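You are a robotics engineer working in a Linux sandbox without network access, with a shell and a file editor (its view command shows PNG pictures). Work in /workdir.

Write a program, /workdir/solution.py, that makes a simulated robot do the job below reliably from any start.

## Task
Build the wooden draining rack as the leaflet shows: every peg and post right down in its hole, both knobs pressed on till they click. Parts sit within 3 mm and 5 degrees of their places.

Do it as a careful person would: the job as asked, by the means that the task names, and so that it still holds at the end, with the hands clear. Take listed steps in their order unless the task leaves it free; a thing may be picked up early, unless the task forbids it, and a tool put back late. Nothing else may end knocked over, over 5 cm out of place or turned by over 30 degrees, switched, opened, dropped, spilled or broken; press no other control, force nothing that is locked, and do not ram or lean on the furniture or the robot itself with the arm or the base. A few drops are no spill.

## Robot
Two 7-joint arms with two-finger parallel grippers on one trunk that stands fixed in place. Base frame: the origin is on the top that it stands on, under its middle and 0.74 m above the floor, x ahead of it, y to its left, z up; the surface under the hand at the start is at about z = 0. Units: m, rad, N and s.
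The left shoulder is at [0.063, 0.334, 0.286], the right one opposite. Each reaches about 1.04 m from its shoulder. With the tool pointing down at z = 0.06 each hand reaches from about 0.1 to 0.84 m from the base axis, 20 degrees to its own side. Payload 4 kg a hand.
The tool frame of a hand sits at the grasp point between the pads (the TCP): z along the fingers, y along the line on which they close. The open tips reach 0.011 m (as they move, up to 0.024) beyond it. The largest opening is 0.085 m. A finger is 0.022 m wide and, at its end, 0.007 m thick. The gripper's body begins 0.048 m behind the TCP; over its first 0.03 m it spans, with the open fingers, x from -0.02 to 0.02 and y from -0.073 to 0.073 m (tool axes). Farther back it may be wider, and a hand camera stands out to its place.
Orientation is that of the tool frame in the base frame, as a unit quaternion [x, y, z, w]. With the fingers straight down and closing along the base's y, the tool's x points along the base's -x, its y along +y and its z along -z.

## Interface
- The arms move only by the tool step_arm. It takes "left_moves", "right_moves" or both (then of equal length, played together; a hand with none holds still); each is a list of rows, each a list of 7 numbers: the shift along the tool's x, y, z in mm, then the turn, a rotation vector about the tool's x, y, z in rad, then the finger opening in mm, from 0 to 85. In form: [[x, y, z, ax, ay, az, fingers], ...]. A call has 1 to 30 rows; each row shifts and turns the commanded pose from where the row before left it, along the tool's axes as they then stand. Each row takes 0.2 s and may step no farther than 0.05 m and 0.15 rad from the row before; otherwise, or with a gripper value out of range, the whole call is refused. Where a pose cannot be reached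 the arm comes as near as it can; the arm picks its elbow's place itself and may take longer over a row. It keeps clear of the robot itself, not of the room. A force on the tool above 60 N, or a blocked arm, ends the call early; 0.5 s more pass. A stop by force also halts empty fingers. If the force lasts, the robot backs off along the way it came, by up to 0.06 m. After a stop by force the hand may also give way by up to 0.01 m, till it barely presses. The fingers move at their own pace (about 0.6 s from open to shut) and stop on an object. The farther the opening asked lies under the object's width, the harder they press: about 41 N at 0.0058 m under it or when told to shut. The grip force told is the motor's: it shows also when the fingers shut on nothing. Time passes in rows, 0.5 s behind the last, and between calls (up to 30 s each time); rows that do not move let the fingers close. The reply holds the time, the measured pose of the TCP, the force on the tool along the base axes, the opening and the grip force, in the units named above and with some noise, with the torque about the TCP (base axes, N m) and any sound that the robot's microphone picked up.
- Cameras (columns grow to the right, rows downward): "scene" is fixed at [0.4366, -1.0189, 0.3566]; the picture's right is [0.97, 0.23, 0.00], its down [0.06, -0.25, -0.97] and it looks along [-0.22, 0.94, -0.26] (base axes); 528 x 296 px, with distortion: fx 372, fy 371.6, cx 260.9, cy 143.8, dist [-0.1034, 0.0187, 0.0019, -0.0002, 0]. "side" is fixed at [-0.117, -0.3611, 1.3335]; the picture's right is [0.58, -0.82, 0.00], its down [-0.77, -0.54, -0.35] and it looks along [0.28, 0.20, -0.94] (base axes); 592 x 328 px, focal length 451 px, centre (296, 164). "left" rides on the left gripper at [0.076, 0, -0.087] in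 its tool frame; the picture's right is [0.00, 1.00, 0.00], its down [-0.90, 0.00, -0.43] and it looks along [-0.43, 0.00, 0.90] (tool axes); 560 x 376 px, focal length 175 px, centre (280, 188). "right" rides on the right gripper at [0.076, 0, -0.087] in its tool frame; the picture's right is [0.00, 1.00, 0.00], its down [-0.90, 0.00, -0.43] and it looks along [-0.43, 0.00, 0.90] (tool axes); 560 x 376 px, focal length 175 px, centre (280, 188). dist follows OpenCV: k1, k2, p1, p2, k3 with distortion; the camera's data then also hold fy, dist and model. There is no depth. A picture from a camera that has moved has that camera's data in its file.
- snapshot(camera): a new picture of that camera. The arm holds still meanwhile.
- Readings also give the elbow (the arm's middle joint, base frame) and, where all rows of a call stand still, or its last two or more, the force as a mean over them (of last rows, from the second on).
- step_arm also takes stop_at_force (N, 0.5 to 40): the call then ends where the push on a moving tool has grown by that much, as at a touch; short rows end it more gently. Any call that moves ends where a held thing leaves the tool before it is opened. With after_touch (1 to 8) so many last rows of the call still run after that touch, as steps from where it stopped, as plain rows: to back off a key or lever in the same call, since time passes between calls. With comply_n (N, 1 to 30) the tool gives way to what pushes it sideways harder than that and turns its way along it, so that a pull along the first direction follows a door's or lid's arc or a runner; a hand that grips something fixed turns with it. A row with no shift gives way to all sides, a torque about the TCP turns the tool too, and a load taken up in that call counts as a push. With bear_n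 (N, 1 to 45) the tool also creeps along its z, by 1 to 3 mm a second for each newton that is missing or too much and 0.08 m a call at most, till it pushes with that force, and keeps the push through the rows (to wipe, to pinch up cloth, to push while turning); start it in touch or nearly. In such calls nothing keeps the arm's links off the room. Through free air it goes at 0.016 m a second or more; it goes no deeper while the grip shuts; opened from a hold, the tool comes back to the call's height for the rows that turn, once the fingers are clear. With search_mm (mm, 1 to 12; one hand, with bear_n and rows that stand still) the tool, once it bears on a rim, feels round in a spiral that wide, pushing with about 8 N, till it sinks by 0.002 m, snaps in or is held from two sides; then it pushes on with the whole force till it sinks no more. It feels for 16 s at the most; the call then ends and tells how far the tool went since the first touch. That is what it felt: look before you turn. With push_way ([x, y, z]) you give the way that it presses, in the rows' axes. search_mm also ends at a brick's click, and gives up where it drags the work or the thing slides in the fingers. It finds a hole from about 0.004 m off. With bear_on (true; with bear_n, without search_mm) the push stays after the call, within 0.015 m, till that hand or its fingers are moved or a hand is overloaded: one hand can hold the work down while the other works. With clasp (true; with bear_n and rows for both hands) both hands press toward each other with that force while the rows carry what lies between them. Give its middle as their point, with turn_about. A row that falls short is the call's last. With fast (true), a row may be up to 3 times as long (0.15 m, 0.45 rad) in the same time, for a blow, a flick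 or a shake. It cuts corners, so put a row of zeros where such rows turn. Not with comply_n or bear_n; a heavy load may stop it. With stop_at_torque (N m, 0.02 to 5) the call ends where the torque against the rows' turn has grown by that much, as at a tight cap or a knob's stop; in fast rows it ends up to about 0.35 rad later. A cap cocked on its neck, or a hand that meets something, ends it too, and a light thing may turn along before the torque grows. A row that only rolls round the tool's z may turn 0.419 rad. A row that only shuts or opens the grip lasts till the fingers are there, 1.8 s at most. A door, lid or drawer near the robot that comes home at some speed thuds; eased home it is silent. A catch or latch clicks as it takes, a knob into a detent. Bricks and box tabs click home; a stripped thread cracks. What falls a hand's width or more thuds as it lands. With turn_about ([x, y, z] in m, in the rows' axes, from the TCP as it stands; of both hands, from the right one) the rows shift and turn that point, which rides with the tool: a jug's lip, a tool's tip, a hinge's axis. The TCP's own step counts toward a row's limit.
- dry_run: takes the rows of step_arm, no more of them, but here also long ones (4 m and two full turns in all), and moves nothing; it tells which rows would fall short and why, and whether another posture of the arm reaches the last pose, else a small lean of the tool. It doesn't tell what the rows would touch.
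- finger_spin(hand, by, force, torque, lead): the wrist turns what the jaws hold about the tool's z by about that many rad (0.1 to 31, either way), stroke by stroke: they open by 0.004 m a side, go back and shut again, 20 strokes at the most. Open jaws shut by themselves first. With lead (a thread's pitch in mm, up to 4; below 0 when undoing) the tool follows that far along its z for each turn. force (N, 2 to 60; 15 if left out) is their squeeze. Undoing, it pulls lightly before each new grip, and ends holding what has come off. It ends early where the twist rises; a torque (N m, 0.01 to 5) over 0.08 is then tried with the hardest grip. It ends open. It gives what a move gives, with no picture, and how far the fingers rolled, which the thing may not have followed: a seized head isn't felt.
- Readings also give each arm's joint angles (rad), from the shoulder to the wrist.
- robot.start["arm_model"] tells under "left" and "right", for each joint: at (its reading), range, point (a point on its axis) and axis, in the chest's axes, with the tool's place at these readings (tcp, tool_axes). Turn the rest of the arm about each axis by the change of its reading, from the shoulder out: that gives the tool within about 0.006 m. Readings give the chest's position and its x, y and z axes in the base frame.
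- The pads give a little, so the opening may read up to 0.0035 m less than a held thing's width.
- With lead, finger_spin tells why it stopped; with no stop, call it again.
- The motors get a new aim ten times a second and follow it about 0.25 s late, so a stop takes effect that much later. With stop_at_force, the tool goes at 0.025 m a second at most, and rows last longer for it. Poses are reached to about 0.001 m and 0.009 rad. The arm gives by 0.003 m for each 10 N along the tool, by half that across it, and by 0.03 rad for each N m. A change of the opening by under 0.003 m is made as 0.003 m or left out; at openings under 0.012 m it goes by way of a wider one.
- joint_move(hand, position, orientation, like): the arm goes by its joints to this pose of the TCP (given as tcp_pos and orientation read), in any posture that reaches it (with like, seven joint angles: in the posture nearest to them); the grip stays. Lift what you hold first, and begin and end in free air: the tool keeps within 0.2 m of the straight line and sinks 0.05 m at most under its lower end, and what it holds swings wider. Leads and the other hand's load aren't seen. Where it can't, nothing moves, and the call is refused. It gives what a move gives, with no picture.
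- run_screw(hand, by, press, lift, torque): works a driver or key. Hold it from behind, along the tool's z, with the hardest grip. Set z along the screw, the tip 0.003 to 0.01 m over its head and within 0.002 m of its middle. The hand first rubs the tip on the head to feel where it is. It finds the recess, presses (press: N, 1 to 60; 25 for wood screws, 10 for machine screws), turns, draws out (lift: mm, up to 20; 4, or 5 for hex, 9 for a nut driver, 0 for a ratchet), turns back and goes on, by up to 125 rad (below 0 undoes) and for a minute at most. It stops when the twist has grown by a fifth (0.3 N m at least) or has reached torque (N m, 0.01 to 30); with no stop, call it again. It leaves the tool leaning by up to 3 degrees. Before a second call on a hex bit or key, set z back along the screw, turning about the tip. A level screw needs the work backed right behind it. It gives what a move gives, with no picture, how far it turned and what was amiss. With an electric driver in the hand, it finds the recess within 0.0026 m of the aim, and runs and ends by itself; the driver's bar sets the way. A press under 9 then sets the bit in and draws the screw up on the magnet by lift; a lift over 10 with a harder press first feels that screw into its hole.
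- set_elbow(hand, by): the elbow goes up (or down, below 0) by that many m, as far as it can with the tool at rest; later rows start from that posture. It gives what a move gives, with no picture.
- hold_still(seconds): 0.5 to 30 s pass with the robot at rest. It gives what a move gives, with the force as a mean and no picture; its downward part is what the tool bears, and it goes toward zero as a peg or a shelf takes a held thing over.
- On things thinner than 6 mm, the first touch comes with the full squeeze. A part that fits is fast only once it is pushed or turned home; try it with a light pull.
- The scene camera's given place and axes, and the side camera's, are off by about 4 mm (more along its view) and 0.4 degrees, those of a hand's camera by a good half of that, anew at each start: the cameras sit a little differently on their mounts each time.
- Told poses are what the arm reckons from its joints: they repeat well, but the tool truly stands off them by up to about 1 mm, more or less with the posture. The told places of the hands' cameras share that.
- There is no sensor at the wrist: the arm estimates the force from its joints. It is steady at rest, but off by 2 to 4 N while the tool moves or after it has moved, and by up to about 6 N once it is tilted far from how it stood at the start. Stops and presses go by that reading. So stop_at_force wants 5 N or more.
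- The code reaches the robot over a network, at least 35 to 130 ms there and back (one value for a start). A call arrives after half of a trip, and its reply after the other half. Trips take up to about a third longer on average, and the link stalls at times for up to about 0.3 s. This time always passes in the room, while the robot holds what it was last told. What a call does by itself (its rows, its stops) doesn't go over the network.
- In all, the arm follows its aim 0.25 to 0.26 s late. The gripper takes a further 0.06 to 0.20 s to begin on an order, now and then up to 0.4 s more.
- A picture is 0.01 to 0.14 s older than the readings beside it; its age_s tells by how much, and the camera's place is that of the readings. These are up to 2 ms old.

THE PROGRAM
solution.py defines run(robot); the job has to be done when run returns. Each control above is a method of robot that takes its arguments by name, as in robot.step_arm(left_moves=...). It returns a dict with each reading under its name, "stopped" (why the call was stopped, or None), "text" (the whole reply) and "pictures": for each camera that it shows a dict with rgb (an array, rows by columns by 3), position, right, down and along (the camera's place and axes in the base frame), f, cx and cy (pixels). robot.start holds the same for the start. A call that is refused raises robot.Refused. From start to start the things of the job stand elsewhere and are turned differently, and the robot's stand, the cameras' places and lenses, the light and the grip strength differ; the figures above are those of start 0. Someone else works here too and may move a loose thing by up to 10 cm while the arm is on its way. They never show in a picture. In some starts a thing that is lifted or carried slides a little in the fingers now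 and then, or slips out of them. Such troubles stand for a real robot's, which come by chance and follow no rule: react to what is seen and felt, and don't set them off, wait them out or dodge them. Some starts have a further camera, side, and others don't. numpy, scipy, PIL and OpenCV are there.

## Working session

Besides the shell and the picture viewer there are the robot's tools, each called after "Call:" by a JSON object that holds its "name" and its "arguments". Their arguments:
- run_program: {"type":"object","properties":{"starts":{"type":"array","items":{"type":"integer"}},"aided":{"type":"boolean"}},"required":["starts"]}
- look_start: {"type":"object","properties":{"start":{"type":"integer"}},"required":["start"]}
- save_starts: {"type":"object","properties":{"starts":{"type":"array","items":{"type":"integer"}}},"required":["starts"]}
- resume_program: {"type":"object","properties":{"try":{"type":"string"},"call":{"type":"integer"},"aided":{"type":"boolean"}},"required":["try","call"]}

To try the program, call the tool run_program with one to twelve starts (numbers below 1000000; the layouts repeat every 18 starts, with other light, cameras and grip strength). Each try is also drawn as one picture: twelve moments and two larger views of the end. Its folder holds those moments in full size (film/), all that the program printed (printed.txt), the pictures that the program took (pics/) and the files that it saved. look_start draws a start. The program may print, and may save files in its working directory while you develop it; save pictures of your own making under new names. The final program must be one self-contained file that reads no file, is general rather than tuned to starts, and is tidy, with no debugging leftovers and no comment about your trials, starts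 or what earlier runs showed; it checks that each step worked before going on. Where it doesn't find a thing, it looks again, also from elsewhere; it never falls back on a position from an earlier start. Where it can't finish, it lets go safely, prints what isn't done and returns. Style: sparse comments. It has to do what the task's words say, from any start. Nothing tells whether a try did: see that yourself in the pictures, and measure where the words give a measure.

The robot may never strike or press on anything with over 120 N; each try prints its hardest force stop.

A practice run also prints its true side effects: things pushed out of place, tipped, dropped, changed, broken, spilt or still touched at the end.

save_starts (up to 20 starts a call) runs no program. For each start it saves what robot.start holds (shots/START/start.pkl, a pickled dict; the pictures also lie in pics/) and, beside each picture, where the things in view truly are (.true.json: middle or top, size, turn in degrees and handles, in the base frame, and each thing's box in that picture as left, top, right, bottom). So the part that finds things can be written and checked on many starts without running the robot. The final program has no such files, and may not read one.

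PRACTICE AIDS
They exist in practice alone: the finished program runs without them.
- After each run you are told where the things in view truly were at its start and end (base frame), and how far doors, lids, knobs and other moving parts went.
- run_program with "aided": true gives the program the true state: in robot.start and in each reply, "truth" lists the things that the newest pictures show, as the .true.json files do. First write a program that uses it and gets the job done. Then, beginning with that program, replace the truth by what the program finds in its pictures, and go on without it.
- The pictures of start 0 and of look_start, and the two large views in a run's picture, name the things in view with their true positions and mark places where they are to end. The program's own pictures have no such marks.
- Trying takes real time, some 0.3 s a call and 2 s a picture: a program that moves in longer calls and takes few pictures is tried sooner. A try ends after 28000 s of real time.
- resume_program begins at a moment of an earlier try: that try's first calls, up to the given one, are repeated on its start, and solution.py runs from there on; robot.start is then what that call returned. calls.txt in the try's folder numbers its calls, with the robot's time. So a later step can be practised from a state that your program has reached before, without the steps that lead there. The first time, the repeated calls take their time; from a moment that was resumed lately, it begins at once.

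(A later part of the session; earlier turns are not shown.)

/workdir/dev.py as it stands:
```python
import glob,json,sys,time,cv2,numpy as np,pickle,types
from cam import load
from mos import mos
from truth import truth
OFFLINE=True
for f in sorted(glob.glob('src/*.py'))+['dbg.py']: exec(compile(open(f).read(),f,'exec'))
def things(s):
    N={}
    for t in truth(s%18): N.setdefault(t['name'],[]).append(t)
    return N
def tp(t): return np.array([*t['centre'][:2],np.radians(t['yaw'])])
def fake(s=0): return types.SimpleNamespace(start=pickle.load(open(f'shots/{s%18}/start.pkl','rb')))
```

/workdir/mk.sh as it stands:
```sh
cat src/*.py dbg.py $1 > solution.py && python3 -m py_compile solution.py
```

```bash
cd /workdir && grep -v "^      \|dry\|look#\|   stayed\|   shows" runs/046_start2050/log.txt | cut -c1-200 | head -70; grep -A12 "^shove" runs/046_start2050/log.txt | cut -c1-200 | grep -v "dry\|look#"; sed -n 236,262p src/b_vision.py
```

```text
   hunt rail 3 ((0.289 [0.443 0.021 0.012] [1.691 0.000]) (0.187 [0.437 0.065 0.012] [1.682 0.000]) (-0.038 [0.524 0.022 0.050] [4.7 0.2]))
   hunt rail 6 ((0.227 [0.442 0.021 0.012] [4.8 0.0]))
shove rail 1.267 left [0.464 0.024 0.034 -3.017 0.150] [-0.040 -0.005 0.000]
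   hunt rail 3 ((0.299 [0.409 0.082 0.012] [1.656 0.000]) (0.163 [0.405 0.131 0.012] [1.650 0.000]) (0.084 [0.402 0.177 0.019] [4.8 0.1]))
   hunt rail 6 ((0.315 [0.409 0.078 0.012] [4.8 0.0]) (0.209 [0.406 0.121 0.012] [4.8 0.0]))
shove rail 0.543 left [0.383 0.076 0.033 -0.700 0.000] [0.040 0.003 0.000]
   hunt rail 3 ((0.477 [0.437 0.081 0.007] [1.629 0.000]) (0.298 [0.435 0.127 0.007] [1.618 0.000]) (0.132 [0.432 0.200 0.012] [4.7 0.0]))
   hunt rail 6 ((0.473 [0.437 0.082 0.007] [4.8 0.0]) (0.292 [0.434 0.127 0.007] [4.8 0.0]))
plan rail 1.750 left 0.042 [0.437 0.076 0.029 -1.513 -0.300] [0.333 0.029 0.174 -1.534 -0.300]
   sight rail [0.382 0.037 -2.737] 0.821
   sight rail [-0.381 -0.813 -0.229] 0.795
   sight base [1.066 0.553 1.738] 0.986
   sight base [-0.200 0.136 -0.864] 0.976
   rail [1.1 0.5 -4.5] 0.797
   lowered 0 [0.930 -0.545 -0.208]
RESULT rail [1.894 -0.748 -0.307]
   sight base [-0.058 -0.102 0.842] 0.972
   askew [1.084 0.672] 0.621
shove rail 1.267 left [0.464 0.024 0.034 -3.017 0.150] [-0.040 -0.005 0.000]
      l t280 9 [465.4 23.8 309.4] -3.011 0.147 F1,-0,-2 e672/-0 g0.0    
      l t291 7 [464.6 24.2 57.3] -3.011 0.147 F1,1,-0 e604/1 g0.0  {'stop_a': 12}  
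      l t292 3 [464.3 24.1 33.9] -3.011 0.147 F-0,1,-1 e592/0 g0.0  {'stop_a': 8}  
      l t294 6 [428.6 19.9 49.2] -3.011 0.149 F2,-1,2 e610/0 g0.0  {'stop_a': 10}  
      l t296 4 [464.4 23.6 36.0] -3.011 0.147 F0,-0,-0 e593/0 g0.0  {'stop_a': 12}  
      l t299 3 [464.4 24.1 57.3] -3.011 0.147 F1,1,-2 e605/-0 g0.0  {'stop_a': 12}  
      l t302 12 [349.7 -5.8 269.7] -2.737 0.001 F2,-0,-0 e681/-0 g85.2    
      l t306 18 [452.1 -23.1 312.2] -0.732 0.004 F-0,-1,-1 e642/5 g85.2    
--
shove rail 0.543 left [0.383 0.076 0.033 -0.700 0.000] [0.040 0.003 0.000]
      l t345 19 [383.6 75.9 208.6] -0.705 0.003 F0,-1,2 e678/4 g0.0    
      l t352 4 [384.4 76.3 56.6] -0.704 0.003 F1,-1,0 e625/5 g0.0  {'stop_a': 12}  
      l t353 3 [382.8 75.9 32.4] -0.704 0.003 F1,2,-0 e612/5 g0.0  {'stop_a': 8}  
      l t356 6 [419.0 78.8 47.6] -0.704 0.003 F1,-1,-1 e610/6 g0.0  {'stop_a': 10}  
      l t358 4 [383.6 75.7 34.8] -0.704 0.001 F0,-1,-1 e613/5 g0.0  {'stop_a': 12}  
      l t359 3 [383.1 76.0 57.1] -0.704 0.001 F2,1,-1 e625/6 g0.0  {'stop_a': 12}  
      l t362 11 [387.4 66.6 269.8] -1.325 0.002 F0,1,-1 e686/2 g85.2    
      l t365 10 [394.7 48.3 269.7] -2.570 0.004 F1,-0,0 e683/-0 g85.2    
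      l t369 18 [494.9 48.4 313.2] -0.574 0.004 F0,1,-1 e644/9 g85.2    

def outline(view, solid):
    """Pixels along a convex solid's outline, their outward normals and the points there."""
    uv = view.project(solid)
    order = cv2.convexHull(uv.astype(np.float32), returnPoints=False)[:, 0]
    order = np.r_[order, order[0]]
    length = np.r_[0, np.cumsum(norm(np.diff(uv[order], axis=0)))]
    s = np.linspace(0, length[-1], int(min(length[-1], 400)), endpoint=False)
    i = np.searchsorted(length, s, 'right') - 1
    t = ((s - length[i]) / (length[i + 1] - length[i]))[:, None]
    a, b = order[i], order[i + 1]
    d = uv[b] - uv[a]
    normal = np.stack([d[:, 1], -d[:, 0]], 1) / norm(d)[:, None]
    normal *= np.sign(((uv[a] - uv.mean(0)) * normal).sum(1))[:, None]
    depth = (solid - view.pos) @ view.axes[:, 2]
    w = t * depth[a, None] / (t * depth[a, None] + (1 - t) * depth[b, None])
    return uv[a] + t * d, normal, solid[a] + w * (solid[b] - solid[a])


def match(view, image, uv, normal, reach, contrast):
    """The shift in pixels that lays an outline on the edge of a bright thing, and the share that agrees."""
    gy, gx = np.gradient(cv2.GaussianBlur(image, (0, 0), 0.8))
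    line = np.arange(-reach, reach + 0.1, 0.5 if reach < 12 else 1.0)
    shifts = np.stack(np.meshgrid(line, line), -1).reshape(-1, 2)
    q = uv + shifts[:, None]
    fall = -(view.pick(gx, q) * normal[:, 0] + view.pick(gy, q) * normal[:, 1]) * view.pick(view.free, q, 0)
    share = 1 / (abs(normal) @ abs(normal).sum(0) + 1e-6)
```

```bash
cd /workdir && sed -i 's/^SALT=.*/SALT=7; RATE=(0.0,0.0,1.1,0,0,0,0); ONLY=3; FLIP=False/' x3.py && sh mk.sh x3.py
```

```text
(no output)
```

Call:
{"name": "run_program", "arguments": {"starts": [2034,2035,2036,2037,2038,2039,2040,2041,2042,2043,2044,2045], "aided": true}}

```text
start 2034: the program ran to its end; ended at 385 s after 231 calls; force stops 0; side effects: none; picture: runs/047_start2034/film.png
truly, at the start (base frame, m): rack base middle [0.276, -0.2, 0.015], turned -68.0 degrees; plate peg middle [0.143, 0.075, 0.056], turned -106.0 degrees; plate peg middle [0.155, 0.118, 0.056], turned -106.0 degrees; plate peg middle [0.186, 0.062, 0.056], turned -106.0 degrees; plate peg middle [0.198, 0.106, 0.056], turned -106.0 degrees; plate peg middle [0.23, 0.05, 0.056], turned -106.0 degrees; plate peg middle [0.242, 0.094, 0.056], turned -106.0 degrees; plate peg middle [0.273, 0.038, 0.056], turned -106.0 degrees; plate peg middle [0.285, 0.082, 0.056], turned -106.0 degrees; rail post middle [0.316, 0.026, 0.089], turned -106.0 degrees; rail post middle [0.328, 0.07, 0.089], turned -106.0 degrees; cloth rail middle [0.446, -0.182, 0.007], turned 85.0 degrees; cutlery pot middle [0.342, -0.429, 0.048], turned -92.0 degrees; rail knob middle [0.132, -0.431, 0.013], turned -11.0 degrees; rail knob middle [0.13, -0.506, 0.013], turned -84.0 degrees; swivel spout middle [0.362, -0.59, 0.057], turned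 -180.0 degrees
truly, at the end (base frame, m): rack base middle [0.276, -0.2, 0.015], turned -68.0 degrees; plate peg middle [0.143, 0.075, 0.056], turned -106.0 degrees; plate peg middle [0.155, 0.118, 0.056], turned -106.0 degrees; plate peg middle [0.186, 0.062, 0.056], turned -106.0 degrees; plate peg middle [0.198, 0.106, 0.056], turned -106.0 degrees; plate peg middle [0.23, 0.05, 0.056], turned -106.0 degrees; plate peg middle [0.242, 0.094, 0.056], turned -106.0 degrees; plate peg middle [0.273, 0.038, 0.056], turned -106.0 degrees; plate peg middle [0.285, 0.082, 0.056], turned -106.0 degrees; rail post middle [0.276, -0.062, 0.091], turned -108.0 degrees; rail post middle [0.373, -0.299, 0.091], turned -93.0 degrees; cloth rail middle [0.324, -0.181, 0.152], turned 112.0 degrees; cutlery pot middle [0.342, -0.429, 0.048], turned -92.0 degrees; rail knob middle [0.132, -0.431, 0.013], turned -11.0 degrees; rail knob middle [0.13, -0.506, 0.013], turned -84.0 degrees; swivel spout middle [0.362, -0.59, 0.057], turned -180.0 degrees
truly, parts that move: white pizza box lid flap turns from 90 (shut) to 0 (open) degrees: 0 at the start, 0 to 0 on the way, 0 at the end; white pizza box right lid wing turns from 90 (shut) to 0 (open) degrees: 0 at the start, 0 to 0 on the way, 0 at the end
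Looking again: the rail was dropped on purpose

start 2035: the program ran to its end; ended at 568 s after 319 calls; force stops 0; side effects: none; picture: runs/047_start2035/film.png
truly, at the start (base frame, m): rack base middle [0.323, -0.09, 0.015], turned -90.0 degrees; plate peg middle [0.233, 0.148, 0.056], turned -69.0 degrees; plate peg middle [0.217, 0.19, 0.056], turned -69.0 degrees; plate peg middle [0.275, 0.164, 0.056], turned -69.0 degrees; plate peg middle [0.259, 0.206, 0.056], turned -69.0 degrees; plate peg middle [0.317, 0.18, 0.056], turned -69.0 degrees; plate peg middle [0.301, 0.222, 0.056], turned -69.0 degrees; plate peg middle [0.359, 0.196, 0.056], turned -69.0 degrees; plate peg middle [0.343, 0.238, 0.056], turned -69.0 degrees; rail post middle [0.402, 0.212, 0.089], turned -69.0 degrees; rail post middle [0.385, 0.254, 0.089], turned -69.0 degrees; cloth rail middle [0.127, -0.064, 0.007], turned -99.0 degrees; cutlery pot middle [0.407, -0.29, 0.048], turned -175.0 degrees; rail knob middle [0.215, -0.272, 0.013], turned 31.0 degrees; rail knob middle [0.207, -0.394, 0.013], turned 158.0 degrees; rack leaflet middle [0.599, -0.065, 0.133], turned -89.0 degrees
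truly, at the end (base frame, m): rack base middle [0.323, -0.09, 0.015], turned -90.0 degrees; plate peg middle [0.233, 0.148, 0.056], turned -69.0 degrees; plate peg middle [0.217, 0.19, 0.056], turned -69.0 degrees; plate peg middle [0.275, 0.164, 0.056], turned -69.0 degrees; plate peg middle [0.259, 0.206, 0.056], turned -69.0 degrees; plate peg middle [0.317, 0.18, 0.056], turned -69.0 degrees; plate peg middle [0.301, 0.222, 0.056], turned -69.0 degrees; plate peg middle [0.359, 0.196, 0.056], turned -69.0 degrees; plate peg middle [0.343, 0.238, 0.056], turned -69.0 degrees; rail post middle [0.375, 0.038, 0.091], turned 46.0 degrees; rail post middle [0.375, -0.218, 0.091], turned 105.0 degrees; cloth rail middle [0.374, -0.091, 0.152], turned -90.0 degrees; cutlery pot middle [0.407, -0.29, 0.048], turned -175.0 degrees; rail knob middle [0.215, -0.272, 0.013], turned 31.0 degrees; rail knob middle [0.207, -0.394, 0.013], turned 158.0 degrees; base seal middle [0.288, -0.58, 0.023], turned -90.0 degrees
truly, parts that move: white pizza box right lid wing turns from 90 (shut) to 0 (open) degrees: 0 at the start, 0 to 0 on the way, 0 at the end
Looking again: the rail was dropped on purpose
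Looking again: the rail slipped out of the fingers

start 2036: the program ran to its end; ended at 365 s after 230 calls; force stops 0; side effects: none; picture: runs/047_start2036/film.png
truly, at the start (base frame, m): rack base middle [0.3, 0.028, 0.015], turned -97.0 degrees; plate peg middle [0.171, 0.271, 0.056], turned -101.0 degrees; plate peg middle [0.179, 0.315, 0.056], turned -101.0 degrees; plate peg middle [0.215, 0.263, 0.056], turned -101.0 degrees; plate peg middle [0.224, 0.307, 0.056], turned -101.0 degrees; plate peg middle [0.259, 0.254, 0.056], turned -101.0 degrees; plate peg middle [0.268, 0.298, 0.056], turned -101.0 degrees; plate peg middle [0.303, 0.245, 0.056], turned -101.0 degrees; plate peg middle [0.312, 0.289, 0.056], turned -101.0 degrees; rail post middle [0.347, 0.237, 0.089], turned -101.0 degrees; rail post middle [0.356, 0.281, 0.089], turned -101.0 degrees; cloth rail middle [0.425, -0.033, 0.007], turned -91.0 degrees; cutlery pot middle [0.391, -0.286, 0.048], turned 116.0 degrees; rail knob middle [0.177, -0.15, 0.013], turned -140.0 degrees; rail knob middle [0.277, -0.219, 0.013], turned 14.0 degrees; rack leaflet middle [0.624, 0.031, 0.133], turned -90.0 degrees
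truly, at the end (base frame, m): rack base middle [0.3, 0.028, 0.015], turned -97.0 degrees; plate peg middle [0.171, 0.271, 0.056], turned -101.0 degrees; plate peg middle [0.179, 0.315, 0.056], turned -101.0 degrees; plate peg middle [0.215, 0.263, 0.056], turned -101.0 degrees; plate peg middle [0.224, 0.307, 0.056], turned -101.0 degrees; plate peg middle [0.259, 0.254, 0.056], turned -101.0 degrees; plate peg middle [0.268, 0.298, 0.056], turned -101.0 degrees; plate peg middle [0.303, 0.245, 0.056], turned -101.0 degrees; plate peg middle [0.312, 0.289, 0.056], turned -101.0 degrees; rail post middle [0.367, 0.15, 0.091], turned -17.0 degrees; rail post middle [0.337, -0.105, 0.091], turned -163.0 degrees; cloth rail middle [0.353, 0.023, 0.152], turned -97.0 degrees; cutlery pot middle [0.391, -0.286, 0.048], turned 116.0 degrees; rail knob middle [0.177, -0.15, 0.013], turned -140.0 degrees; rail knob middle [0.277, -0.219, 0.013], turned 14.0 degrees; base seal middle [0.288, -0.48, 0.023], turned -90.0 degrees
truly, parts that move: white pizza box lid flap turns from 90 (shut) to 0 (open) degrees: 0 at the start, 0 to 0 on the way, 0 at the end
Looking again: the rail was dropped on purpose

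start 2037: the program ran to its end; ended at 693 s after 379 calls; force stops 0; side effects: none; picture: runs/047_start2037/film.png
truly, at the start (base frame, m): rack base middle [0.302, -0.069, 0.015], turned -89.0 degrees; plate peg middle [0.181, 0.231, 0.056], turned -92.0 degrees; plate peg middle [0.183, 0.276, 0.056], turned -92.0 degrees; plate peg middle [0.226, 0.229, 0.056], turned -92.0 degrees; plate peg middle [0.228, 0.274, 0.056], turned -92.0 degrees; plate peg middle [0.271, 0.228, 0.056], turned -92.0 degrees; plate peg middle [0.273, 0.273, 0.056], turned -92.0 degrees; plate peg middle [0.316, 0.226, 0.056], turned -92.0 degrees; plate peg middle [0.318, 0.271, 0.056], turned -92.0 degrees; rail post middle [0.361, 0.225, 0.089], turned -92.0 degrees; rail post middle [0.363, 0.27, 0.089], turned -92.0 degrees; cloth rail middle [0.431, -0.219, 0.007], turned -82.0 degrees; cutlery pot middle [0.351, -0.318, 0.048], turned 175.0 degrees; rail knob middle [0.271, -0.316, 0.013], turned 96.0 degrees; rail knob middle [0.258, -0.358, 0.013], turned 0.0 degrees; rack leaflet middle [0.587, -0.04, 0.133], turned -90.0 degrees
truly, at the end (base frame, m): rack base middle [0.302, -0.069, 0.015], turned -89.0 degrees; plate peg middle [0.181, 0.231, 0.056], turned -92.0 degrees; plate peg middle [0.183, 0.276, 0.056], turned -92.0 degrees; plate peg middle [0.226, 0.229, 0.056], turned -92.0 degrees; plate peg middle [0.228, 0.274, 0.056], turned -92.0 degrees; plate peg middle [0.271, 0.228, 0.056], turned -92.0 degrees; plate peg middle [0.273, 0.273, 0.056], turned -92.0 degrees; plate peg middle [0.316, 0.226, 0.056], turned -92.0 degrees; plate peg middle [0.318, 0.271, 0.056], turned -92.0 degrees; rail post middle [0.35, 0.06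, 0.091], turned -30.0 degrees; rail post middle [0.357, -0.196, 0.091], turned -139.0 degrees; cloth rail middle [0.355, -0.069, 0.152], turned 91.0 degrees; cutlery pot middle [0.351, -0.318, 0.048], turned 175.0 degrees; rail knob middle [0.271, -0.316, 0.013], turned 96.0 degrees; rail knob middle [0.258, -0.358, 0.013], turned 0.0 degrees; base seal middle [0.238, -0.53, 0.023], turned -90.0 degrees
truly, parts that move: white pizza box lid flap turns from 90 (shut) to 0 (open) degrees: 0 at the start, 0 to 0 on the way, 0 at the end
Looking again: the rail was dropped on purpose
Looking again: the rail is not where it was

start 2038: the program ran to its end; ended at 379 s after 237 calls; force stops 0; side effects: none; picture: runs/047_start2038/film.png
truly, at the start (base frame, m): rack base middle [0.238, -0.025, 0.015], turned -78.0 degrees; plate peg middle [0.143, 0.183, 0.056], turned -78.0 degrees; plate peg middle [0.133, 0.227, 0.056], turned -78.0 degrees; plate peg middle [0.187, 0.192, 0.056], turned -78.0 degrees; plate peg middle [0.177, 0.236, 0.056], turned -78.0 degrees; plate peg middle [0.231, 0.202, 0.056], turned -78.0 degrees; plate peg middle [0.221, 0.246, 0.056], turned -78.0 degrees; plate peg middle [0.275, 0.211, 0.056], turned -78.0 degrees; plate peg middle [0.265, 0.255, 0.056], turned -78.0 degrees; rail post middle [0.319, 0.221, 0.089], turned -78.0 degrees; rail post middle [0.309, 0.265, 0.089], turned -78.0 degrees; cloth rail middle [0.428, -0.094, 0.007], turned 84.0 degrees; cutlery pot middle [0.326, -0.272, 0.048], turned 132.0 degrees; rail knob middle [0.156, -0.224, 0.013], turned -62.0 degrees; rail knob middle [0.254, -0.308, 0.013], turned 55.0 degrees; rack leaflet middle [0.587, -0.04, 0.133], turned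 -90.0 degrees
truly, at the end (base frame, m): rack base middle [0.238, -0.025, 0.015], turned -78.0 degrees; plate peg middle [0.143, 0.183, 0.056], turned -78.0 degrees; plate peg middle [0.133, 0.226, 0.056], turned -78.0 degrees; plate peg middle [0.187, 0.192, 0.056], turned -78.0 degrees; plate peg middle [0.177, 0.236, 0.056], turned -78.0 degrees; plate peg middle [0.231, 0.202, 0.056], turned -78.0 degrees; plate peg middle [0.221, 0.246, 0.056], turned -78.0 degrees; plate peg middle [0.275, 0.211, 0.056], turned -78.0 degrees; plate peg middle [0.265, 0.255, 0.056], turned -78.0 degrees; rail post middle [0.262, 0.111, 0.091], turned -93.0 degrees; rail post middle [0.316, -0.139, 0.091], turned -124.0 degrees; cloth rail middle [0.29, -0.014, 0.152], turned 102.0 degrees; cutlery pot middle [0.326, -0.272, 0.048], turned 132.0 degrees; rail knob middle [0.156, -0.224, 0.013], turned -62.0 degrees; rail knob middle [0.254, -0.308, 0.013], turned 55.0 degrees; base seal middle [0.238, -0.53, 0.023], turned -90.0 degrees
truly, parts that move: white pizza box lid flap turns from 90 (shut) to 0 (open) degrees: 0 at the start, 0 to 0 on the way, 0 at the end
Looking again: the rail was dropped on purpose

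start 2039: the program ran to its end; ended at 404 s after 235 calls; force stops 0; side effects: none; picture: runs/047_start2039/film.png
truly, at the start (base frame, m): rack base middle [0.203, -0.006, 0.015], turned -90.0 degrees; plate peg middle [0.129, 0.218, 0.056], turned -96.0 degrees; plate peg middle [0.134, 0.263, 0.056], turned -96.0 degrees; plate peg middle [0.174, 0.213, 0.056], turned -96.0 degrees; plate peg middle [0.179, 0.258, 0.056], turned -96.0 degrees; plate peg middle [0.219, 0.208, 0.056], turned -96.0 degrees; plate peg middle [0.224, 0.253, 0.056], turned -96.0 degrees; plate peg middle [0.264, 0.204, 0.056], turned -96.0 degrees; plate peg middle [0.268, 0.249, 0.056], turned -96.0 degrees; rail post middle [0.308, 0.199, 0.089], turned -96.0 degrees; rail post middle [0.313, 0.244, 0.089], turned -96.0 degrees; cloth rail middle [0.368, -0.065, 0.007], turned 84.0 degrees; cutlery pot middle [0.019, -0.094, 0.048], turned 105.0 degrees; rail knob middle [0.237, -0.241, 0.013], turned 124.0 degrees; rail knob middle [0.017, -0.241, 0.013], turned -47.0 degrees; rack leaflet middle [0.537, 0.01, 0.133], turned -90.0 degrees
truly, at the end (base frame, m): rack base middle [0.203, -0.006, 0.015], turned -90.0 degrees; plate peg middle [0.129, 0.218, 0.056], turned -96.0 degrees; plate peg middle [0.134, 0.263, 0.056], turned -96.0 degrees; plate peg middle [0.174, 0.213, 0.056], turned -96.0 degrees; plate peg middle [0.179, 0.258, 0.056], turned -96.0 degrees; plate peg middle [0.219, 0.208, 0.056], turned -96.0 degrees; plate peg middle [0.224, 0.253, 0.056], turned -96.0 degrees; plate peg middle [0.264, 0.204, 0.056], turned -96.0 degrees; plate peg middle [0.268, 0.248, 0.056], turned -96.0 degrees; rail post middle [0.255, 0.122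, 0.091], turned -93.0 degrees; rail post middle [0.255, -0.134, 0.091], turned 122.0 degrees; cloth rail middle [0.256, -0.006, 0.152], turned 90.0 degrees; cutlery pot middle [0.019, -0.094, 0.048], turned 105.0 degrees; rail knob middle [0.237, -0.241, 0.013], turned 124.0 degrees; rail knob middle [0.017, -0.241, 0.013], turned -47.0 degrees; tap cartridge middle [0.258, -0.765, 0.034], turned -90.0 degrees
truly, parts that move: white pizza box lid flap turns from 90 (shut) to 0 (open) degrees: 0 at the start, 0 to 0 on the way, 0 at the end
Looking again: the rail was dropped on purpose

start 2040: the program ran to its end; ended at 515 s after 313 calls; force stops 0; side effects: none; picture: runs/047_start2040/film.png
truly, at the start (base frame, m): rack base middle [0.244, -0.076, 0.015], turned -156.0 degrees; plate peg middle [0.265, 0.197, 0.056], turned -117.0 degrees; plate peg middle [0.286, 0.237, 0.056], turned -117.0 degrees; plate peg middle [0.305, 0.176, 0.056], turned -117.0 degrees; plate peg middle [0.326, 0.216, 0.056], turned -117.0 degrees; plate peg middle [0.345, 0.156, 0.056], turned -117.0 degrees; plate peg middle [0.366, 0.196, 0.056], turned -117.0 degrees; plate peg middle [0.385, 0.135, 0.056], turned -117.0 degrees; plate peg middle [0.406, 0.175, 0.056], turned -117.0 degrees; rail post middle [0.425, 0.115, 0.089], turned -117.0 degrees; rail post middle [0.446, 0.155, 0.089], turned -117.0 degrees; cloth rail middle [0.489, -0.081, 0.007], turned 92.0 degrees; cutlery pot middle [0.339, -0.273, 0.048], turned -109.0 degrees; rail knob middle [0.261, -0.361, 0.013], turned -137.0 degrees; rail knob middle [0.197, -0.401, 0.013], turned -143.0 degrees; rack leaflet middle [0.627, -0.119, 0.133], turned -89.0 degrees
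truly, at the end (base frame, m): rack base middle [0.244, -0.076, 0.015], turned -156.0 degrees; plate peg middle [0.265, 0.197, 0.056], turned -117.0 degrees; plate peg middle [0.286, 0.237, 0.056], turned -117.0 degrees; plate peg middle [0.305, 0.176, 0.056], turned -117.0 degrees; plate peg middle [0.326, 0.216, 0.056], turned -117.0 degrees; plate peg middle [0.345, 0.156, 0.056], turned -117.0 degrees; plate peg middle [0.366, 0.196, 0.056], turned -117.0 degrees; plate peg middle [0.385, 0.135, 0.056], turned -117.0 degrees; plate peg middle [0.406, 0.175, 0.056], turned -117.0 degrees; rail post middle [0.382, -0.071, 0.091], turned -123.0 degrees; rail post middle [0.149, -0.176, 0.091], turned 131.0 degrees; cloth rail middle [0.265, -0.123, 0.152], turned 24.0 degrees; cutlery pot middle [0.339, -0.273, 0.048], turned -109.0 degrees; rail knob middle [0.261, -0.361, 0.013], turned -137.0 degrees; rail knob middle [0.197, -0.401, 0.013], turned -143.0 degrees; base seal middle [0.288, -0.58, 0.023], turned -90.0 degrees
truly, parts that move: white pizza box right lid wing turns from 90 (shut) to 0 (open) degrees: 0 at the start, 0 to 0 on the way, 0 at the end
Looking again: the rail was dropped on purpose
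Looking again: the rail slipped out of the fingers

start 2041: the program ran to its end; ended at 420 s after 253 calls; force stops 0; side effects: none; picture: runs/047_start2041/film.png
truly, at the start (base frame, m): rack base middle [0.142, -0.168, 0.015], turned 8.0 degrees; plate peg middle [0.173, 0.084, 0.056], turned -129.0 degrees; plate peg middle [0.202, 0.119, 0.056], turned -129.0 degrees; plate peg middle [0.208, 0.056, 0.056], turned -129.0 degrees; plate peg middle [0.236, 0.091, 0.056], turned -129.0 degrees; plate peg middle [0.243, 0.028, 0.056], turned -129.0 degrees; plate peg middle [0.271, 0.063, 0.056], turned -129.0 degrees; plate peg middle [0.278, 0.0, 0.056], turned -129.0 degrees; plate peg middle [0.306, 0.035, 0.056], turned -129.0 degrees; rail post middle [0.313, -0.029, 0.089], turned -129.0 degrees; rail post middle [0.341, 0.006, 0.089], turned -129.0 degrees; cloth rail middle [0.392, -0.242, 0.007], turned -83.0 degrees; cutlery pot middle [0.291, -0.407, 0.048], turned 179.0 degrees; rail knob middle [0.163, -0.293, 0.013], turned -88.0 degrees; rail knob middle [0.073, -0.42, 0.013], turned -2.0 degrees; rack leaflet middle [0.548, -0.111, 0.133], turned -88.0 degrees
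truly, at the end (base frame, m): rack base middle [0.142, -0.168, 0.015], turned 8.0 degrees; plate peg middle [0.173, 0.084, 0.056], turned -129.0 degrees; plate peg middle [0.202, 0.119, 0.056], turned -129.0 degrees; plate peg middle [0.208, 0.056, 0.056], turned -129.0 degrees; plate peg middle [0.236, 0.091, 0.056], turned -129.0 degrees; plate peg middle [0.243, 0.028, 0.056], turned -129.0 degrees; plate peg middle [0.271, 0.063, 0.056], turned -129.0 degrees; plate peg middle [0.278, 0.0, 0.056], turned -129.0 degrees; plate peg middle [0.306, 0.035, 0.056], turned -129.0 degrees; rail post middle [0.008, -0.134, 0.091], turned -166.0 degrees; rail post middle [0.262, -0.099, 0.091], turned -140.0 degrees; cloth rail middle [0.136, -0.117, 0.152], turned -172.0 degrees; cutlery pot middle [0.291, -0.407, 0.048], turned 179.0 degrees; rail knob middle [0.163, -0.293, 0.013], turned -88.0 degrees; rail knob middle [0.073, -0.42, 0.013], turned -2.0 degrees; swivel spout middle [0.312, -0.54, 0.057], turned -180.0 degrees
truly, parts that move: white pizza box right lid wing turns from 90 (shut) to 0 (open) degrees: 0 at the start, 0 to 0 on the way, 0 at the end
Looking again: the rail was dropped on purpose

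start 2042: the program ran to its end; ended at 529 s after 319 calls; force stops 0; side effects: none; picture: runs/047_start2042/film.png
truly, at the start (base frame, m): rack base middle [0.253, -0.07, 0.015], turned -41.0 degrees; plate peg middle [0.221, 0.131, 0.056], turned -65.0 degrees; plate peg middle [0.202, 0.172, 0.056], turned -65.0 degrees; plate peg middle [0.262, 0.15, 0.056], turned -65.0 degrees; plate peg middle [0.243, 0.191, 0.056], turned -65.0 degrees; plate peg middle [0.303, 0.169, 0.056], turned -65.0 degrees; plate peg middle [0.284, 0.21, 0.056], turned -65.0 degrees; plate peg middle [0.344, 0.188, 0.056], turned -65.0 degrees; plate peg middle [0.325, 0.229, 0.056], turned -65.0 degrees; rail post middle [0.384, 0.207, 0.089], turned -65.0 degrees; rail post middle [0.365, 0.247, 0.089], turned -65.0 degrees; cloth rail middle [0.473, -0.236, 0.007], turned 87.0 degrees; cutlery pot middle [0.377, -0.285, 0.048], turned 72.0 degrees; rail knob middle [0.306, -0.289, 0.013], turned -45.0 degrees; rail knob middle [0.386, -0.397, 0.013], turned 158.0 degrees; rack leaflet middle [0.623, -0.116, 0.133], turned -89.0 degrees
truly, at the end (base frame, m): rack base middle [0.253, -0.07, 0.015], turned -41.0 degrees; plate peg middle [0.221, 0.131, 0.056], turned -65.0 degrees; plate peg middle [0.202, 0.172, 0.056], turned -65.0 degrees; plate peg middle [0.262, 0.15, 0.056], turned -65.0 degrees; plate peg middle [0.243, 0.191, 0.056], turned -65.0 degrees; plate peg middle [0.303, 0.169, 0.056], turned -65.0 degrees; plate peg middle [0.284, 0.21, 0.056], turned -65.0 degrees; plate peg middle [0.344, 0.188, 0.056], turned -65.0 degrees; plate peg middle [0.325, 0.229, 0.056], turned -65.0 degrees; rail post middle [0.19, 0.053,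 0.091], turned 84.0 degrees; rail post middle [0.384, -0.114, 0.091], turned -125.0 degrees; cloth rail middle [0.323, -0.097, 0.042], turned 98.0 degrees; cutlery pot middle [0.377, -0.285, 0.048], turned 72.0 degrees; rail knob middle [0.306, -0.289, 0.013], turned -45.0 degrees; rail knob middle [0.386, -0.397, 0.013], turned 158.0 degrees; base seal middle [0.288, -0.58, 0.023], turned -90.0 degrees
truly, parts that move: white pizza box right lid wing turns from 90 (shut) to 0 (open) degrees: 0 at the start, 0 to 0 on the way, 0 at the end; white pizza box lid flap turns from 90 (shut) to 0 (open) degrees: 0 at the start, 0 to 0 on the way, 0 at the end
Looking again: the rail is not where it was
Looking again: the rail was dropped on purpose
Not done (cannot find the rail). Still to do: rail, the last check.

start 2043: the program ran to its end; ended at 418 s after 245 calls; force stops 0; side effects: none; picture: runs/047_start2043/film.png
truly, at the start (base frame, m): rack base middle [0.202, -0.075, 0.015], turned -88.0 degrees; plate peg middle [0.279, 0.228, 0.056], turned -123.0 degrees; plate peg middle [0.303, 0.266, 0.056], turned -123.0 degrees; plate peg middle [0.317, 0.204, 0.056], turned -123.0 degrees; plate peg middle [0.341, 0.242, 0.056], turned -123.0 degrees; plate peg middle [0.355, 0.179, 0.056], turned -123.0 degrees; plate peg middle [0.379, 0.217, 0.056], turned -123.0 degrees; plate peg middle [0.392, 0.155, 0.056], turned -123.0 degrees; plate peg middle [0.417, 0.193, 0.056], turned -123.0 degrees; rail post middle [0.43, 0.131, 0.089], turned -123.0 degrees; rail post middle [0.455, 0.168, 0.089], turned -123.0 degrees; cloth rail middle [0.416, -0.105, 0.007], turned -128.0 degrees; cutlery pot middle [0.341, -0.341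, 0.048], turned -5.0 degrees; rail knob middle [0.201, -0.288, 0.013], turned -114.0 degrees; rail knob middle [0.334, -0.261, 0.013], turned -98.0 degrees; peg holder middle [0.367, 0.198, 0.012], turned -123.0 degrees
truly, at the end (base frame, m): rack base middle [0.202, -0.075, 0.015], turned -88.0 degrees; plate peg middle [0.279, 0.228, 0.056], turned -123.0 degrees; plate peg middle [0.303, 0.266, 0.056], turned -123.0 degrees; plate peg middle [0.317, 0.204, 0.056], turned -123.0 degrees; plate peg middle [0.341, 0.241, 0.056], turned -123.0 degrees; plate peg middle [0.355, 0.179, 0.056], turned -123.0 degrees; plate peg middle [0.379, 0.217, 0.056], turned -123.0 degrees; plate peg middle [0.392, 0.155, 0.056], turned -123.0 degrees; plate peg middle [0.417, 0.193, 0.056], turned -123.0 degrees; rail post middle [0.249, 0.055, 0.091], turned -99.0 degrees; rail post middle [0.258, -0.201, 0.091], turned -172.0 degrees; cloth rail middle [0.253, -0.073, 0.152], turned -88.0 degrees; cutlery pot middle [0.341, -0.341, 0.048], turned -5.0 degrees; rail knob middle [0.201, -0.288, 0.013], turned -114.0 degrees; rail knob middle [0.334, -0.261, 0.013], turned -98.0 degrees; base seal middle [0.288, -0.58, 0.023], turned -90.0 degrees
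truly, parts that move: white pizza box right lid wing turns from 90 (shut) to 0 (open) degrees: 0 at the start, 0 to 0 on the way, 0 at the end; white pizza box lid flap turns from 90 (shut) to 0 (open) degrees: 0 at the start, 0 to 0 on the way, 0 at the end
Looking again: the rail was dropped on purpose

start 2044: the program ran to its end; ended at 489 s after 300 calls; force stops 0; side effects: none; picture: runs/047_start2044/film.png
truly, at the start (base frame, m): rack base middle [0.25, -0.014, 0.015], turned -21.0 degrees; plate peg middle [0.15, 0.169, 0.056], turned -79.0 degrees; plate peg middle [0.141, 0.213, 0.056], turned -79.0 degrees; plate peg middle [0.194, 0.177, 0.056], turned -79.0 degrees; plate peg middle [0.185, 0.222, 0.056], turned -79.0 degrees; plate peg middle [0.238, 0.186, 0.056], turned -79.0 degrees; plate peg middle [0.229, 0.23, 0.056], turned -79.0 degrees; plate peg middle [0.282, 0.195, 0.056], turned -79.0 degrees; plate peg middle [0.273, 0.239, 0.056], turned -79.0 degrees; rail post middle [0.326, 0.204, 0.089], turned -79.0 degrees; rail post middle [0.317, 0.248, 0.089], turned -79.0 degrees; cloth rail middle [0.467, -0.024, 0.007], turned -84.0 degrees; cutlery pot middle [0.364, -0.271, 0.048], turned -166.0 degrees; rail knob middle [0.229, -0.196, 0.013], turned 61.0 degrees; rail knob middle [0.188, -0.321, 0.013], turned -30.0 degrees; peg holder middle [0.234, 0.208, 0.012], turned -79.0 degrees
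truly, at the end (base frame, m): rack base middle [0.25, -0.014, 0.015], turned -21.0 degrees; plate peg middle [0.15, 0.169, 0.056], turned -79.0 degrees; plate peg middle [0.141, 0.213, 0.056], turned -79.0 degrees; plate peg middle [0.194, 0.177, 0.056], turned -79.0 degrees; plate peg middle [0.185, 0.222, 0.056], turned -79.0 degrees; plate peg middle [0.238, 0.186, 0.056], turned -79.0 degrees; plate peg middle [0.229, 0.23, 0.056], turned -79.0 degrees; plate peg middle [0.282, 0.195, 0.056], turned -79.0 degrees; plate peg middle [0.273, 0.239, 0.056], turned -79.0 degrees; rail post middle [0.149, 0.081, 0.091], turned -81.0 degrees; rail post middle [0.388, -0.012, 0.091], turned 127.0 degrees; cloth rail middle [0.268, 0.036, 0.152], turned 159.0 degrees; cutlery pot middle [0.364, -0.271, 0.048], turned -166.0 degrees; rail knob middle [0.229, -0.196, 0.013], turned 61.0 degrees; rail knob middle [0.188, -0.321, 0.013], turned -30.0 degrees; plinth ring middle [0.273, -0.765, 0.007], turned -90.0 degrees
truly, parts that move: white pizza box lid flap turns from 90 (shut) to 0 (open) degrees: 0 at the start, 0 to 0 on the way, 0 at the end
Looking again: the rail was dropped on purpose
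Looking again: the rail does not go onto the posts

start 2045: the program ran to its end; ended at 525 s after 298 calls; force stops 0; side effects: none; picture: runs/047_start2045/film.png
truly, at the start (base frame, m): rack base middle [0.274, 0.01, 0.015], turned -53.0 degrees; plate peg middle [0.274, 0.295, 0.056], turned -113.0 degrees; plate peg middle [0.292, 0.336, 0.056], turned -113.0 degrees; plate peg middle [0.316, 0.277, 0.056], turned -113.0 degrees; plate peg middle [0.333, 0.319, 0.056], turned -113.0 degrees; plate peg middle [0.357, 0.26, 0.056], turned -113.0 degrees; plate peg middle [0.375, 0.301, 0.056], turned -113.0 degrees; plate peg middle [0.399, 0.242, 0.056], turned -113.0 degrees; plate peg middle [0.416, 0.284, 0.056], turned -113.0 degrees; rail post middle [0.44, 0.225, 0.089], turned -113.0 degrees; rail post middle [0.458, 0.267, 0.089], turned -113.0 degrees; cloth rail middle [0.467, -0.122, 0.007], turned -92.0 degrees; cutlery pot middle [0.298, -0.301, 0.048], turned -13.0 degrees; rail knob middle [0.292, -0.204, 0.013], turned -59.0 degrees; rail knob middle [0.08, -0.166, 0.013], turned 91.0 degrees; rack leaflet middle [0.617, 0.017, 0.133], turned -86.0 degrees
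truly, at the end (base frame, m): rack base middle [0.274, 0.009, 0.015], turned -53.0 degrees; plate peg middle [0.274, 0.295, 0.056], turned -113.0 degrees; plate peg middle [0.292, 0.336, 0.056], turned -113.0 degrees; plate peg middle [0.316, 0.277, 0.056], turned -113.0 degrees; plate peg middle [0.333, 0.319, 0.056], turned -113.0 degrees; plate peg middle [0.357, 0.26, 0.056], turned -113.0 degrees; plate peg middle [0.375, 0.301, 0.056], turned -113.0 degrees; plate peg middle [0.399, 0.242, 0.056], turned -113.0 degrees; plate peg middle [0.416, 0.284, 0.056], turned -113.0 degrees; rail post middle [0.238, 0.143, 0.091], turned -36.0 degrees; rail post middle [0.393, -0.061, 0.091], turned -156.0 degrees; cloth rail middle [0.359, -0.041, 0.042], turned -73.0 degrees; cutlery pot middle [0.298, -0.301, 0.048], turned -13.0 degrees; rail knob middle [0.292, -0.204, 0.013], turned -59.0 degrees; rail knob middle [0.08, -0.166, 0.013], turned 91.0 degrees; white pizza box lid flap middle [0.308, 0.715, 0.002], turned to 0.0 degrees (shut 90.0, open 0.0)
truly, parts that move: white pizza box lid flap turns from 90 (shut) to 0 (open) degrees: 0 at the start, 0 to 0 on the way, 0 at the end
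Looking again: the rail was dropped on purpose
Not done (cannot find the rail). Still to do: rail, the last check.
```

```bash
cd /workdir && for s in 2042 2045; do echo == $s; sed -n '/^DROP/,$p' runs/047_start$s/log.txt | grep -v "^      \|dry\|   stayed\|   shows" | tr '\n' '|' | sed 's/    look#//g' | cut -c1-2500; echo; done; for s in 2034 2035 2036 2037 2038 2039 2040 2041 2043 2044; do echo $s; grep "^SOUGHT\|^shove\|^take\|^set\|^TROUB" runs/047_start$s/log.txt | cut -c1-130; done; cat v1.py
```

```text
== 2042
DROP rail 14 17 [0.307 -0.038 0.196]|TROUBLE the rail was dropped on purpose|48 r|49 r|50 r|51 r|52 l|53 l|54 l|55 l|56 l|57 l|58 l|59 l|60 l|61 l|   hunt rail 3 ((-0.005 [0.511 -0.159 0.094] [5.1 0.6]) (-0.012 [0.565 -0.255 0.039] [5.0 -0.2]) (-0.064 [0.552 -0.212 0.082] [5.4 0.6]))|62 l|63 l|64 l|65 l|66 r|67 r|68 r|69 r|   hunt rail 11 ((-0.080 [0.287 -0.040 0.152] [-0.745 0.000]) (-0.146 [-0.071 0.229 0.012] [4.7 0.0]) (-0.187 [-0.005 0.184 0.084] [1.709 0.216]))|70 r|71 r|72 r|swing right [0.180 -0.640 0.400 -1.201 -0.002]|73 l|74 l|75 l|   hunt rail 17 ((-0.050 [0.364 -0.478 0.007] [2.970 0.000]) (-0.081 [-0.072 0.243 0.012] [4.7 0.0]) (-0.087 [0.286 -0.058 0.152] [-0.613 0.000]))|SOUGHT rail looks 59-75 uv [0.020 0.060] z 0.008 lean 0 (true 90 err (-16.000 60.000 -34.000))|END (rail)|

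== 2045
DROP rail 13 16 [0.331 0.021 0.196]|TROUBLE the rail was dropped on purpose|29 l|30 l|31 l|32 l|33 r|34 r|35 r|36 r|37 r|38 r|39 r|40 r|41 r|42 r|   hunt rail 3 ((0.120 [0.575 -0.139 0.034] [5.1 0.2]) (0.058 [0.538 -0.067 0.092] [5.2 0.6]) (0.046 [0.574 -0.081 0.007] [5.0 0.0]))|43 r|44 r|45 r|   hunt rail 6 ((-0.062 [0.553 -0.096 0.054] [1.773 0.296]) (-0.064 [0.581 -0.134 0.012] [1.961 0.000]) (-0.094 [0.566 -0.126 0.082] [1.929 0.515]))|46 r|47 r|48 r|   hunt rail 6 ((-0.092 [0.547 -0.060 0.040] [1.802 0.194]) (-0.109 [0.547 -0.139 0.012] [1.598 0.000]) (-0.113 [0.541 -0.027 0.012] [4.8 0.0]))|49 r|50 r|51 r|   hunt rail 6 ((-0.121 [0.546 -0.018 0.034] [1.708 0.149]) (-0.151 [0.559 -0.108 0.055] [1.792 0.305]) (-0.162 [0.547 -0.103 0.012] [1.651 0.000]))|52 r|53 r|54 r|55 r|56 l|57 l|58 l|59 l|   hunt rail 17 ((0.073 [0.438 -0.368 0.058] [3.069 0.360]) (0.027 [0.450 -0.365 0.012] [0.011 0.000]) (0.022 [0.390 -0.363 0.012] [3.142 0.000]))|60 r|61 r|   elbow right 0.697|62 r|   hunt rail 6 ((-0.022 [0.413 -0.362 0.012] [0.004 0.000]) (-0.074 [0.490 -0.361 0.012] [-0.009 0.000]))|63 r|64 r|65 r|   hunt rail 6 ((-0.017 [0.463 -0.401 0.012] [3.228 0.000]) (-0.020 [0.379 -0.389 0.007] [2.736 0.000]) (-0.124 [0.379 -0.434 0.012] [0.471 0.000]))|66 r|67 r|68 r|   hunt rail 6 ((-0.013 [0.389 -0.394 0.007] [2.909 0.000]) (-0.074 [0.446 -0.373 0.066] [3.074 0.387]))|69 r|70 r|71 r|72 l|73 l|74 l|   hunt rail 15 ((-0.058 [0.390 -0.394 0.007] [-0.207 0.000]) (-0.155 [0.283 0.026 0.152] [-0.701 0.000]) (-0.176 [0.378 -0.434 0.012] [3.650 0.000]))|SOUGHT rail looks 40-74 uv [0.366 -0.135] z 0.012 lean 90 (true 90 err (31.000 -322.000 -30.000))|END (rail)|

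2034
TROUBLE the rail was dropped on purpose
SOUGHT rail looks 40-45 uv [0.029 0.142] z 0.007 lean 0 (true 180 err (-1.000 -1.000 0.000))
2035
TROUBLE the rail was dropped on purpose
SOUGHT rail looks 40-45 uv [-0.026 -0.194] z 0.007 lean 0 (true 0 err (-0.000 0.000 0.000))
TROUBLE the rail slipped out of the fingers
SOUGHT rail looks 59-64 uv [-0.025 -0.198] z 0.007 lean 0 (true 0 err (-1.000 1.000 0.000))
2036
TROUBLE the rail was dropped on purpose
SOUGHT rail looks 40-45 uv [0.046 0.131] z 0.007 lean 0 (true 0 err (1.000 -2.000 0.000))
2037
TROUBLE the rail was dropped on purpose
SOUGHT rail looks 40-45 uv [0.029 0.171] z 0.007 lean 0 (true 0 err (2.000 1.000 0.000))
shove rail 2.896 left [0.461 0.063 0.030 -2.325 0.450] [0.003 -0.110 0.000]
SOUGHT rail looks 46-51 uv [0.133 0.168] z 0.007 lean 0 (true 0 err (1.000 1.000 0.000))
take rail 1.505 right 0.042 [0.474 -0.322 0.026 1.575 -0.150] [0.474 -0.322 0.050 1.575 -0.150]
set rail -4.226 [0.414 0.157 0.026 1.062 -0.150]
SOUGHT rail looks 52-57 uv [-0.327 0.179] z 0.007 lean 0 (true 0 err (-56.000 -55.000 0.000))
TROUBLE the rail is not where it was
SOUGHT rail looks 70-75 uv [-0.378 0.239] z 0.007 lean 0 (true 0 err (1.000 -0.000 0.000))
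2038
TROUBLE the rail was dropped on purpose
SOUGHT rail looks 40-45 uv [0.079 0.125] z 0.007 lean 0 (true 0 err (1.000 -2.000 0.000))
2039
TROUBLE the rail was dropped on purpose
SOUGHT rail looks 40-45 uv [0.059 0.168] z 0.007 lean 0 (true 0 err (0.000 -0.000 -0.000))
2040
TROUBLE the rail was dropped on purpose
SOUGHT rail looks 40-45 uv [-0.218 0.098] z 0.007 lean 0 (true 0 err (1.000 0.000 0.000))
TROUBLE the rail slipped out of the fingers
SOUGHT rail looks 59-64 uv [-0.209 0.108] z 0.007 lean 0 (true 0 err (1.000 -1.000 0.000))
2041
TROUBLE the rail was dropped on purpose
SOUGHT rail looks 40-45 uv [0.238 -0.106] z 0.007 lean 0 (true 0 err (-1.000 -0.000 0.000))
2043
TROUBLE the rail was dropped on purpose
SOUGHT rail looks 40-45 uv [0.044 0.153] z 0.007 lean 0 (true 0 err (-0.000 -1.000 0.000))
2044
TROUBLE the rail was dropped on purpose
SOUGHT rail looks 40-45 uv [0.207 0.070] z 0.007 lean 0 (true 0 err (2.000 0.000 0.000))
TROUBLE the rail does not go onto the posts
from rep import *
out=[]
for a in sys.argv[1:]:
    d,ns=a.split(':'); d=glob.glob('runs/'+d.replace('_','_start'))[0]; S=states(d)
    for n in ns.split(','):
        s=S[int(n)]; im=cv2.imread(s['f']); cv2.putText(im,n,(2,14),0,0.5,(0,255,255),1); out.append(im)
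mos(out,'viz/a.png',3,1)
```

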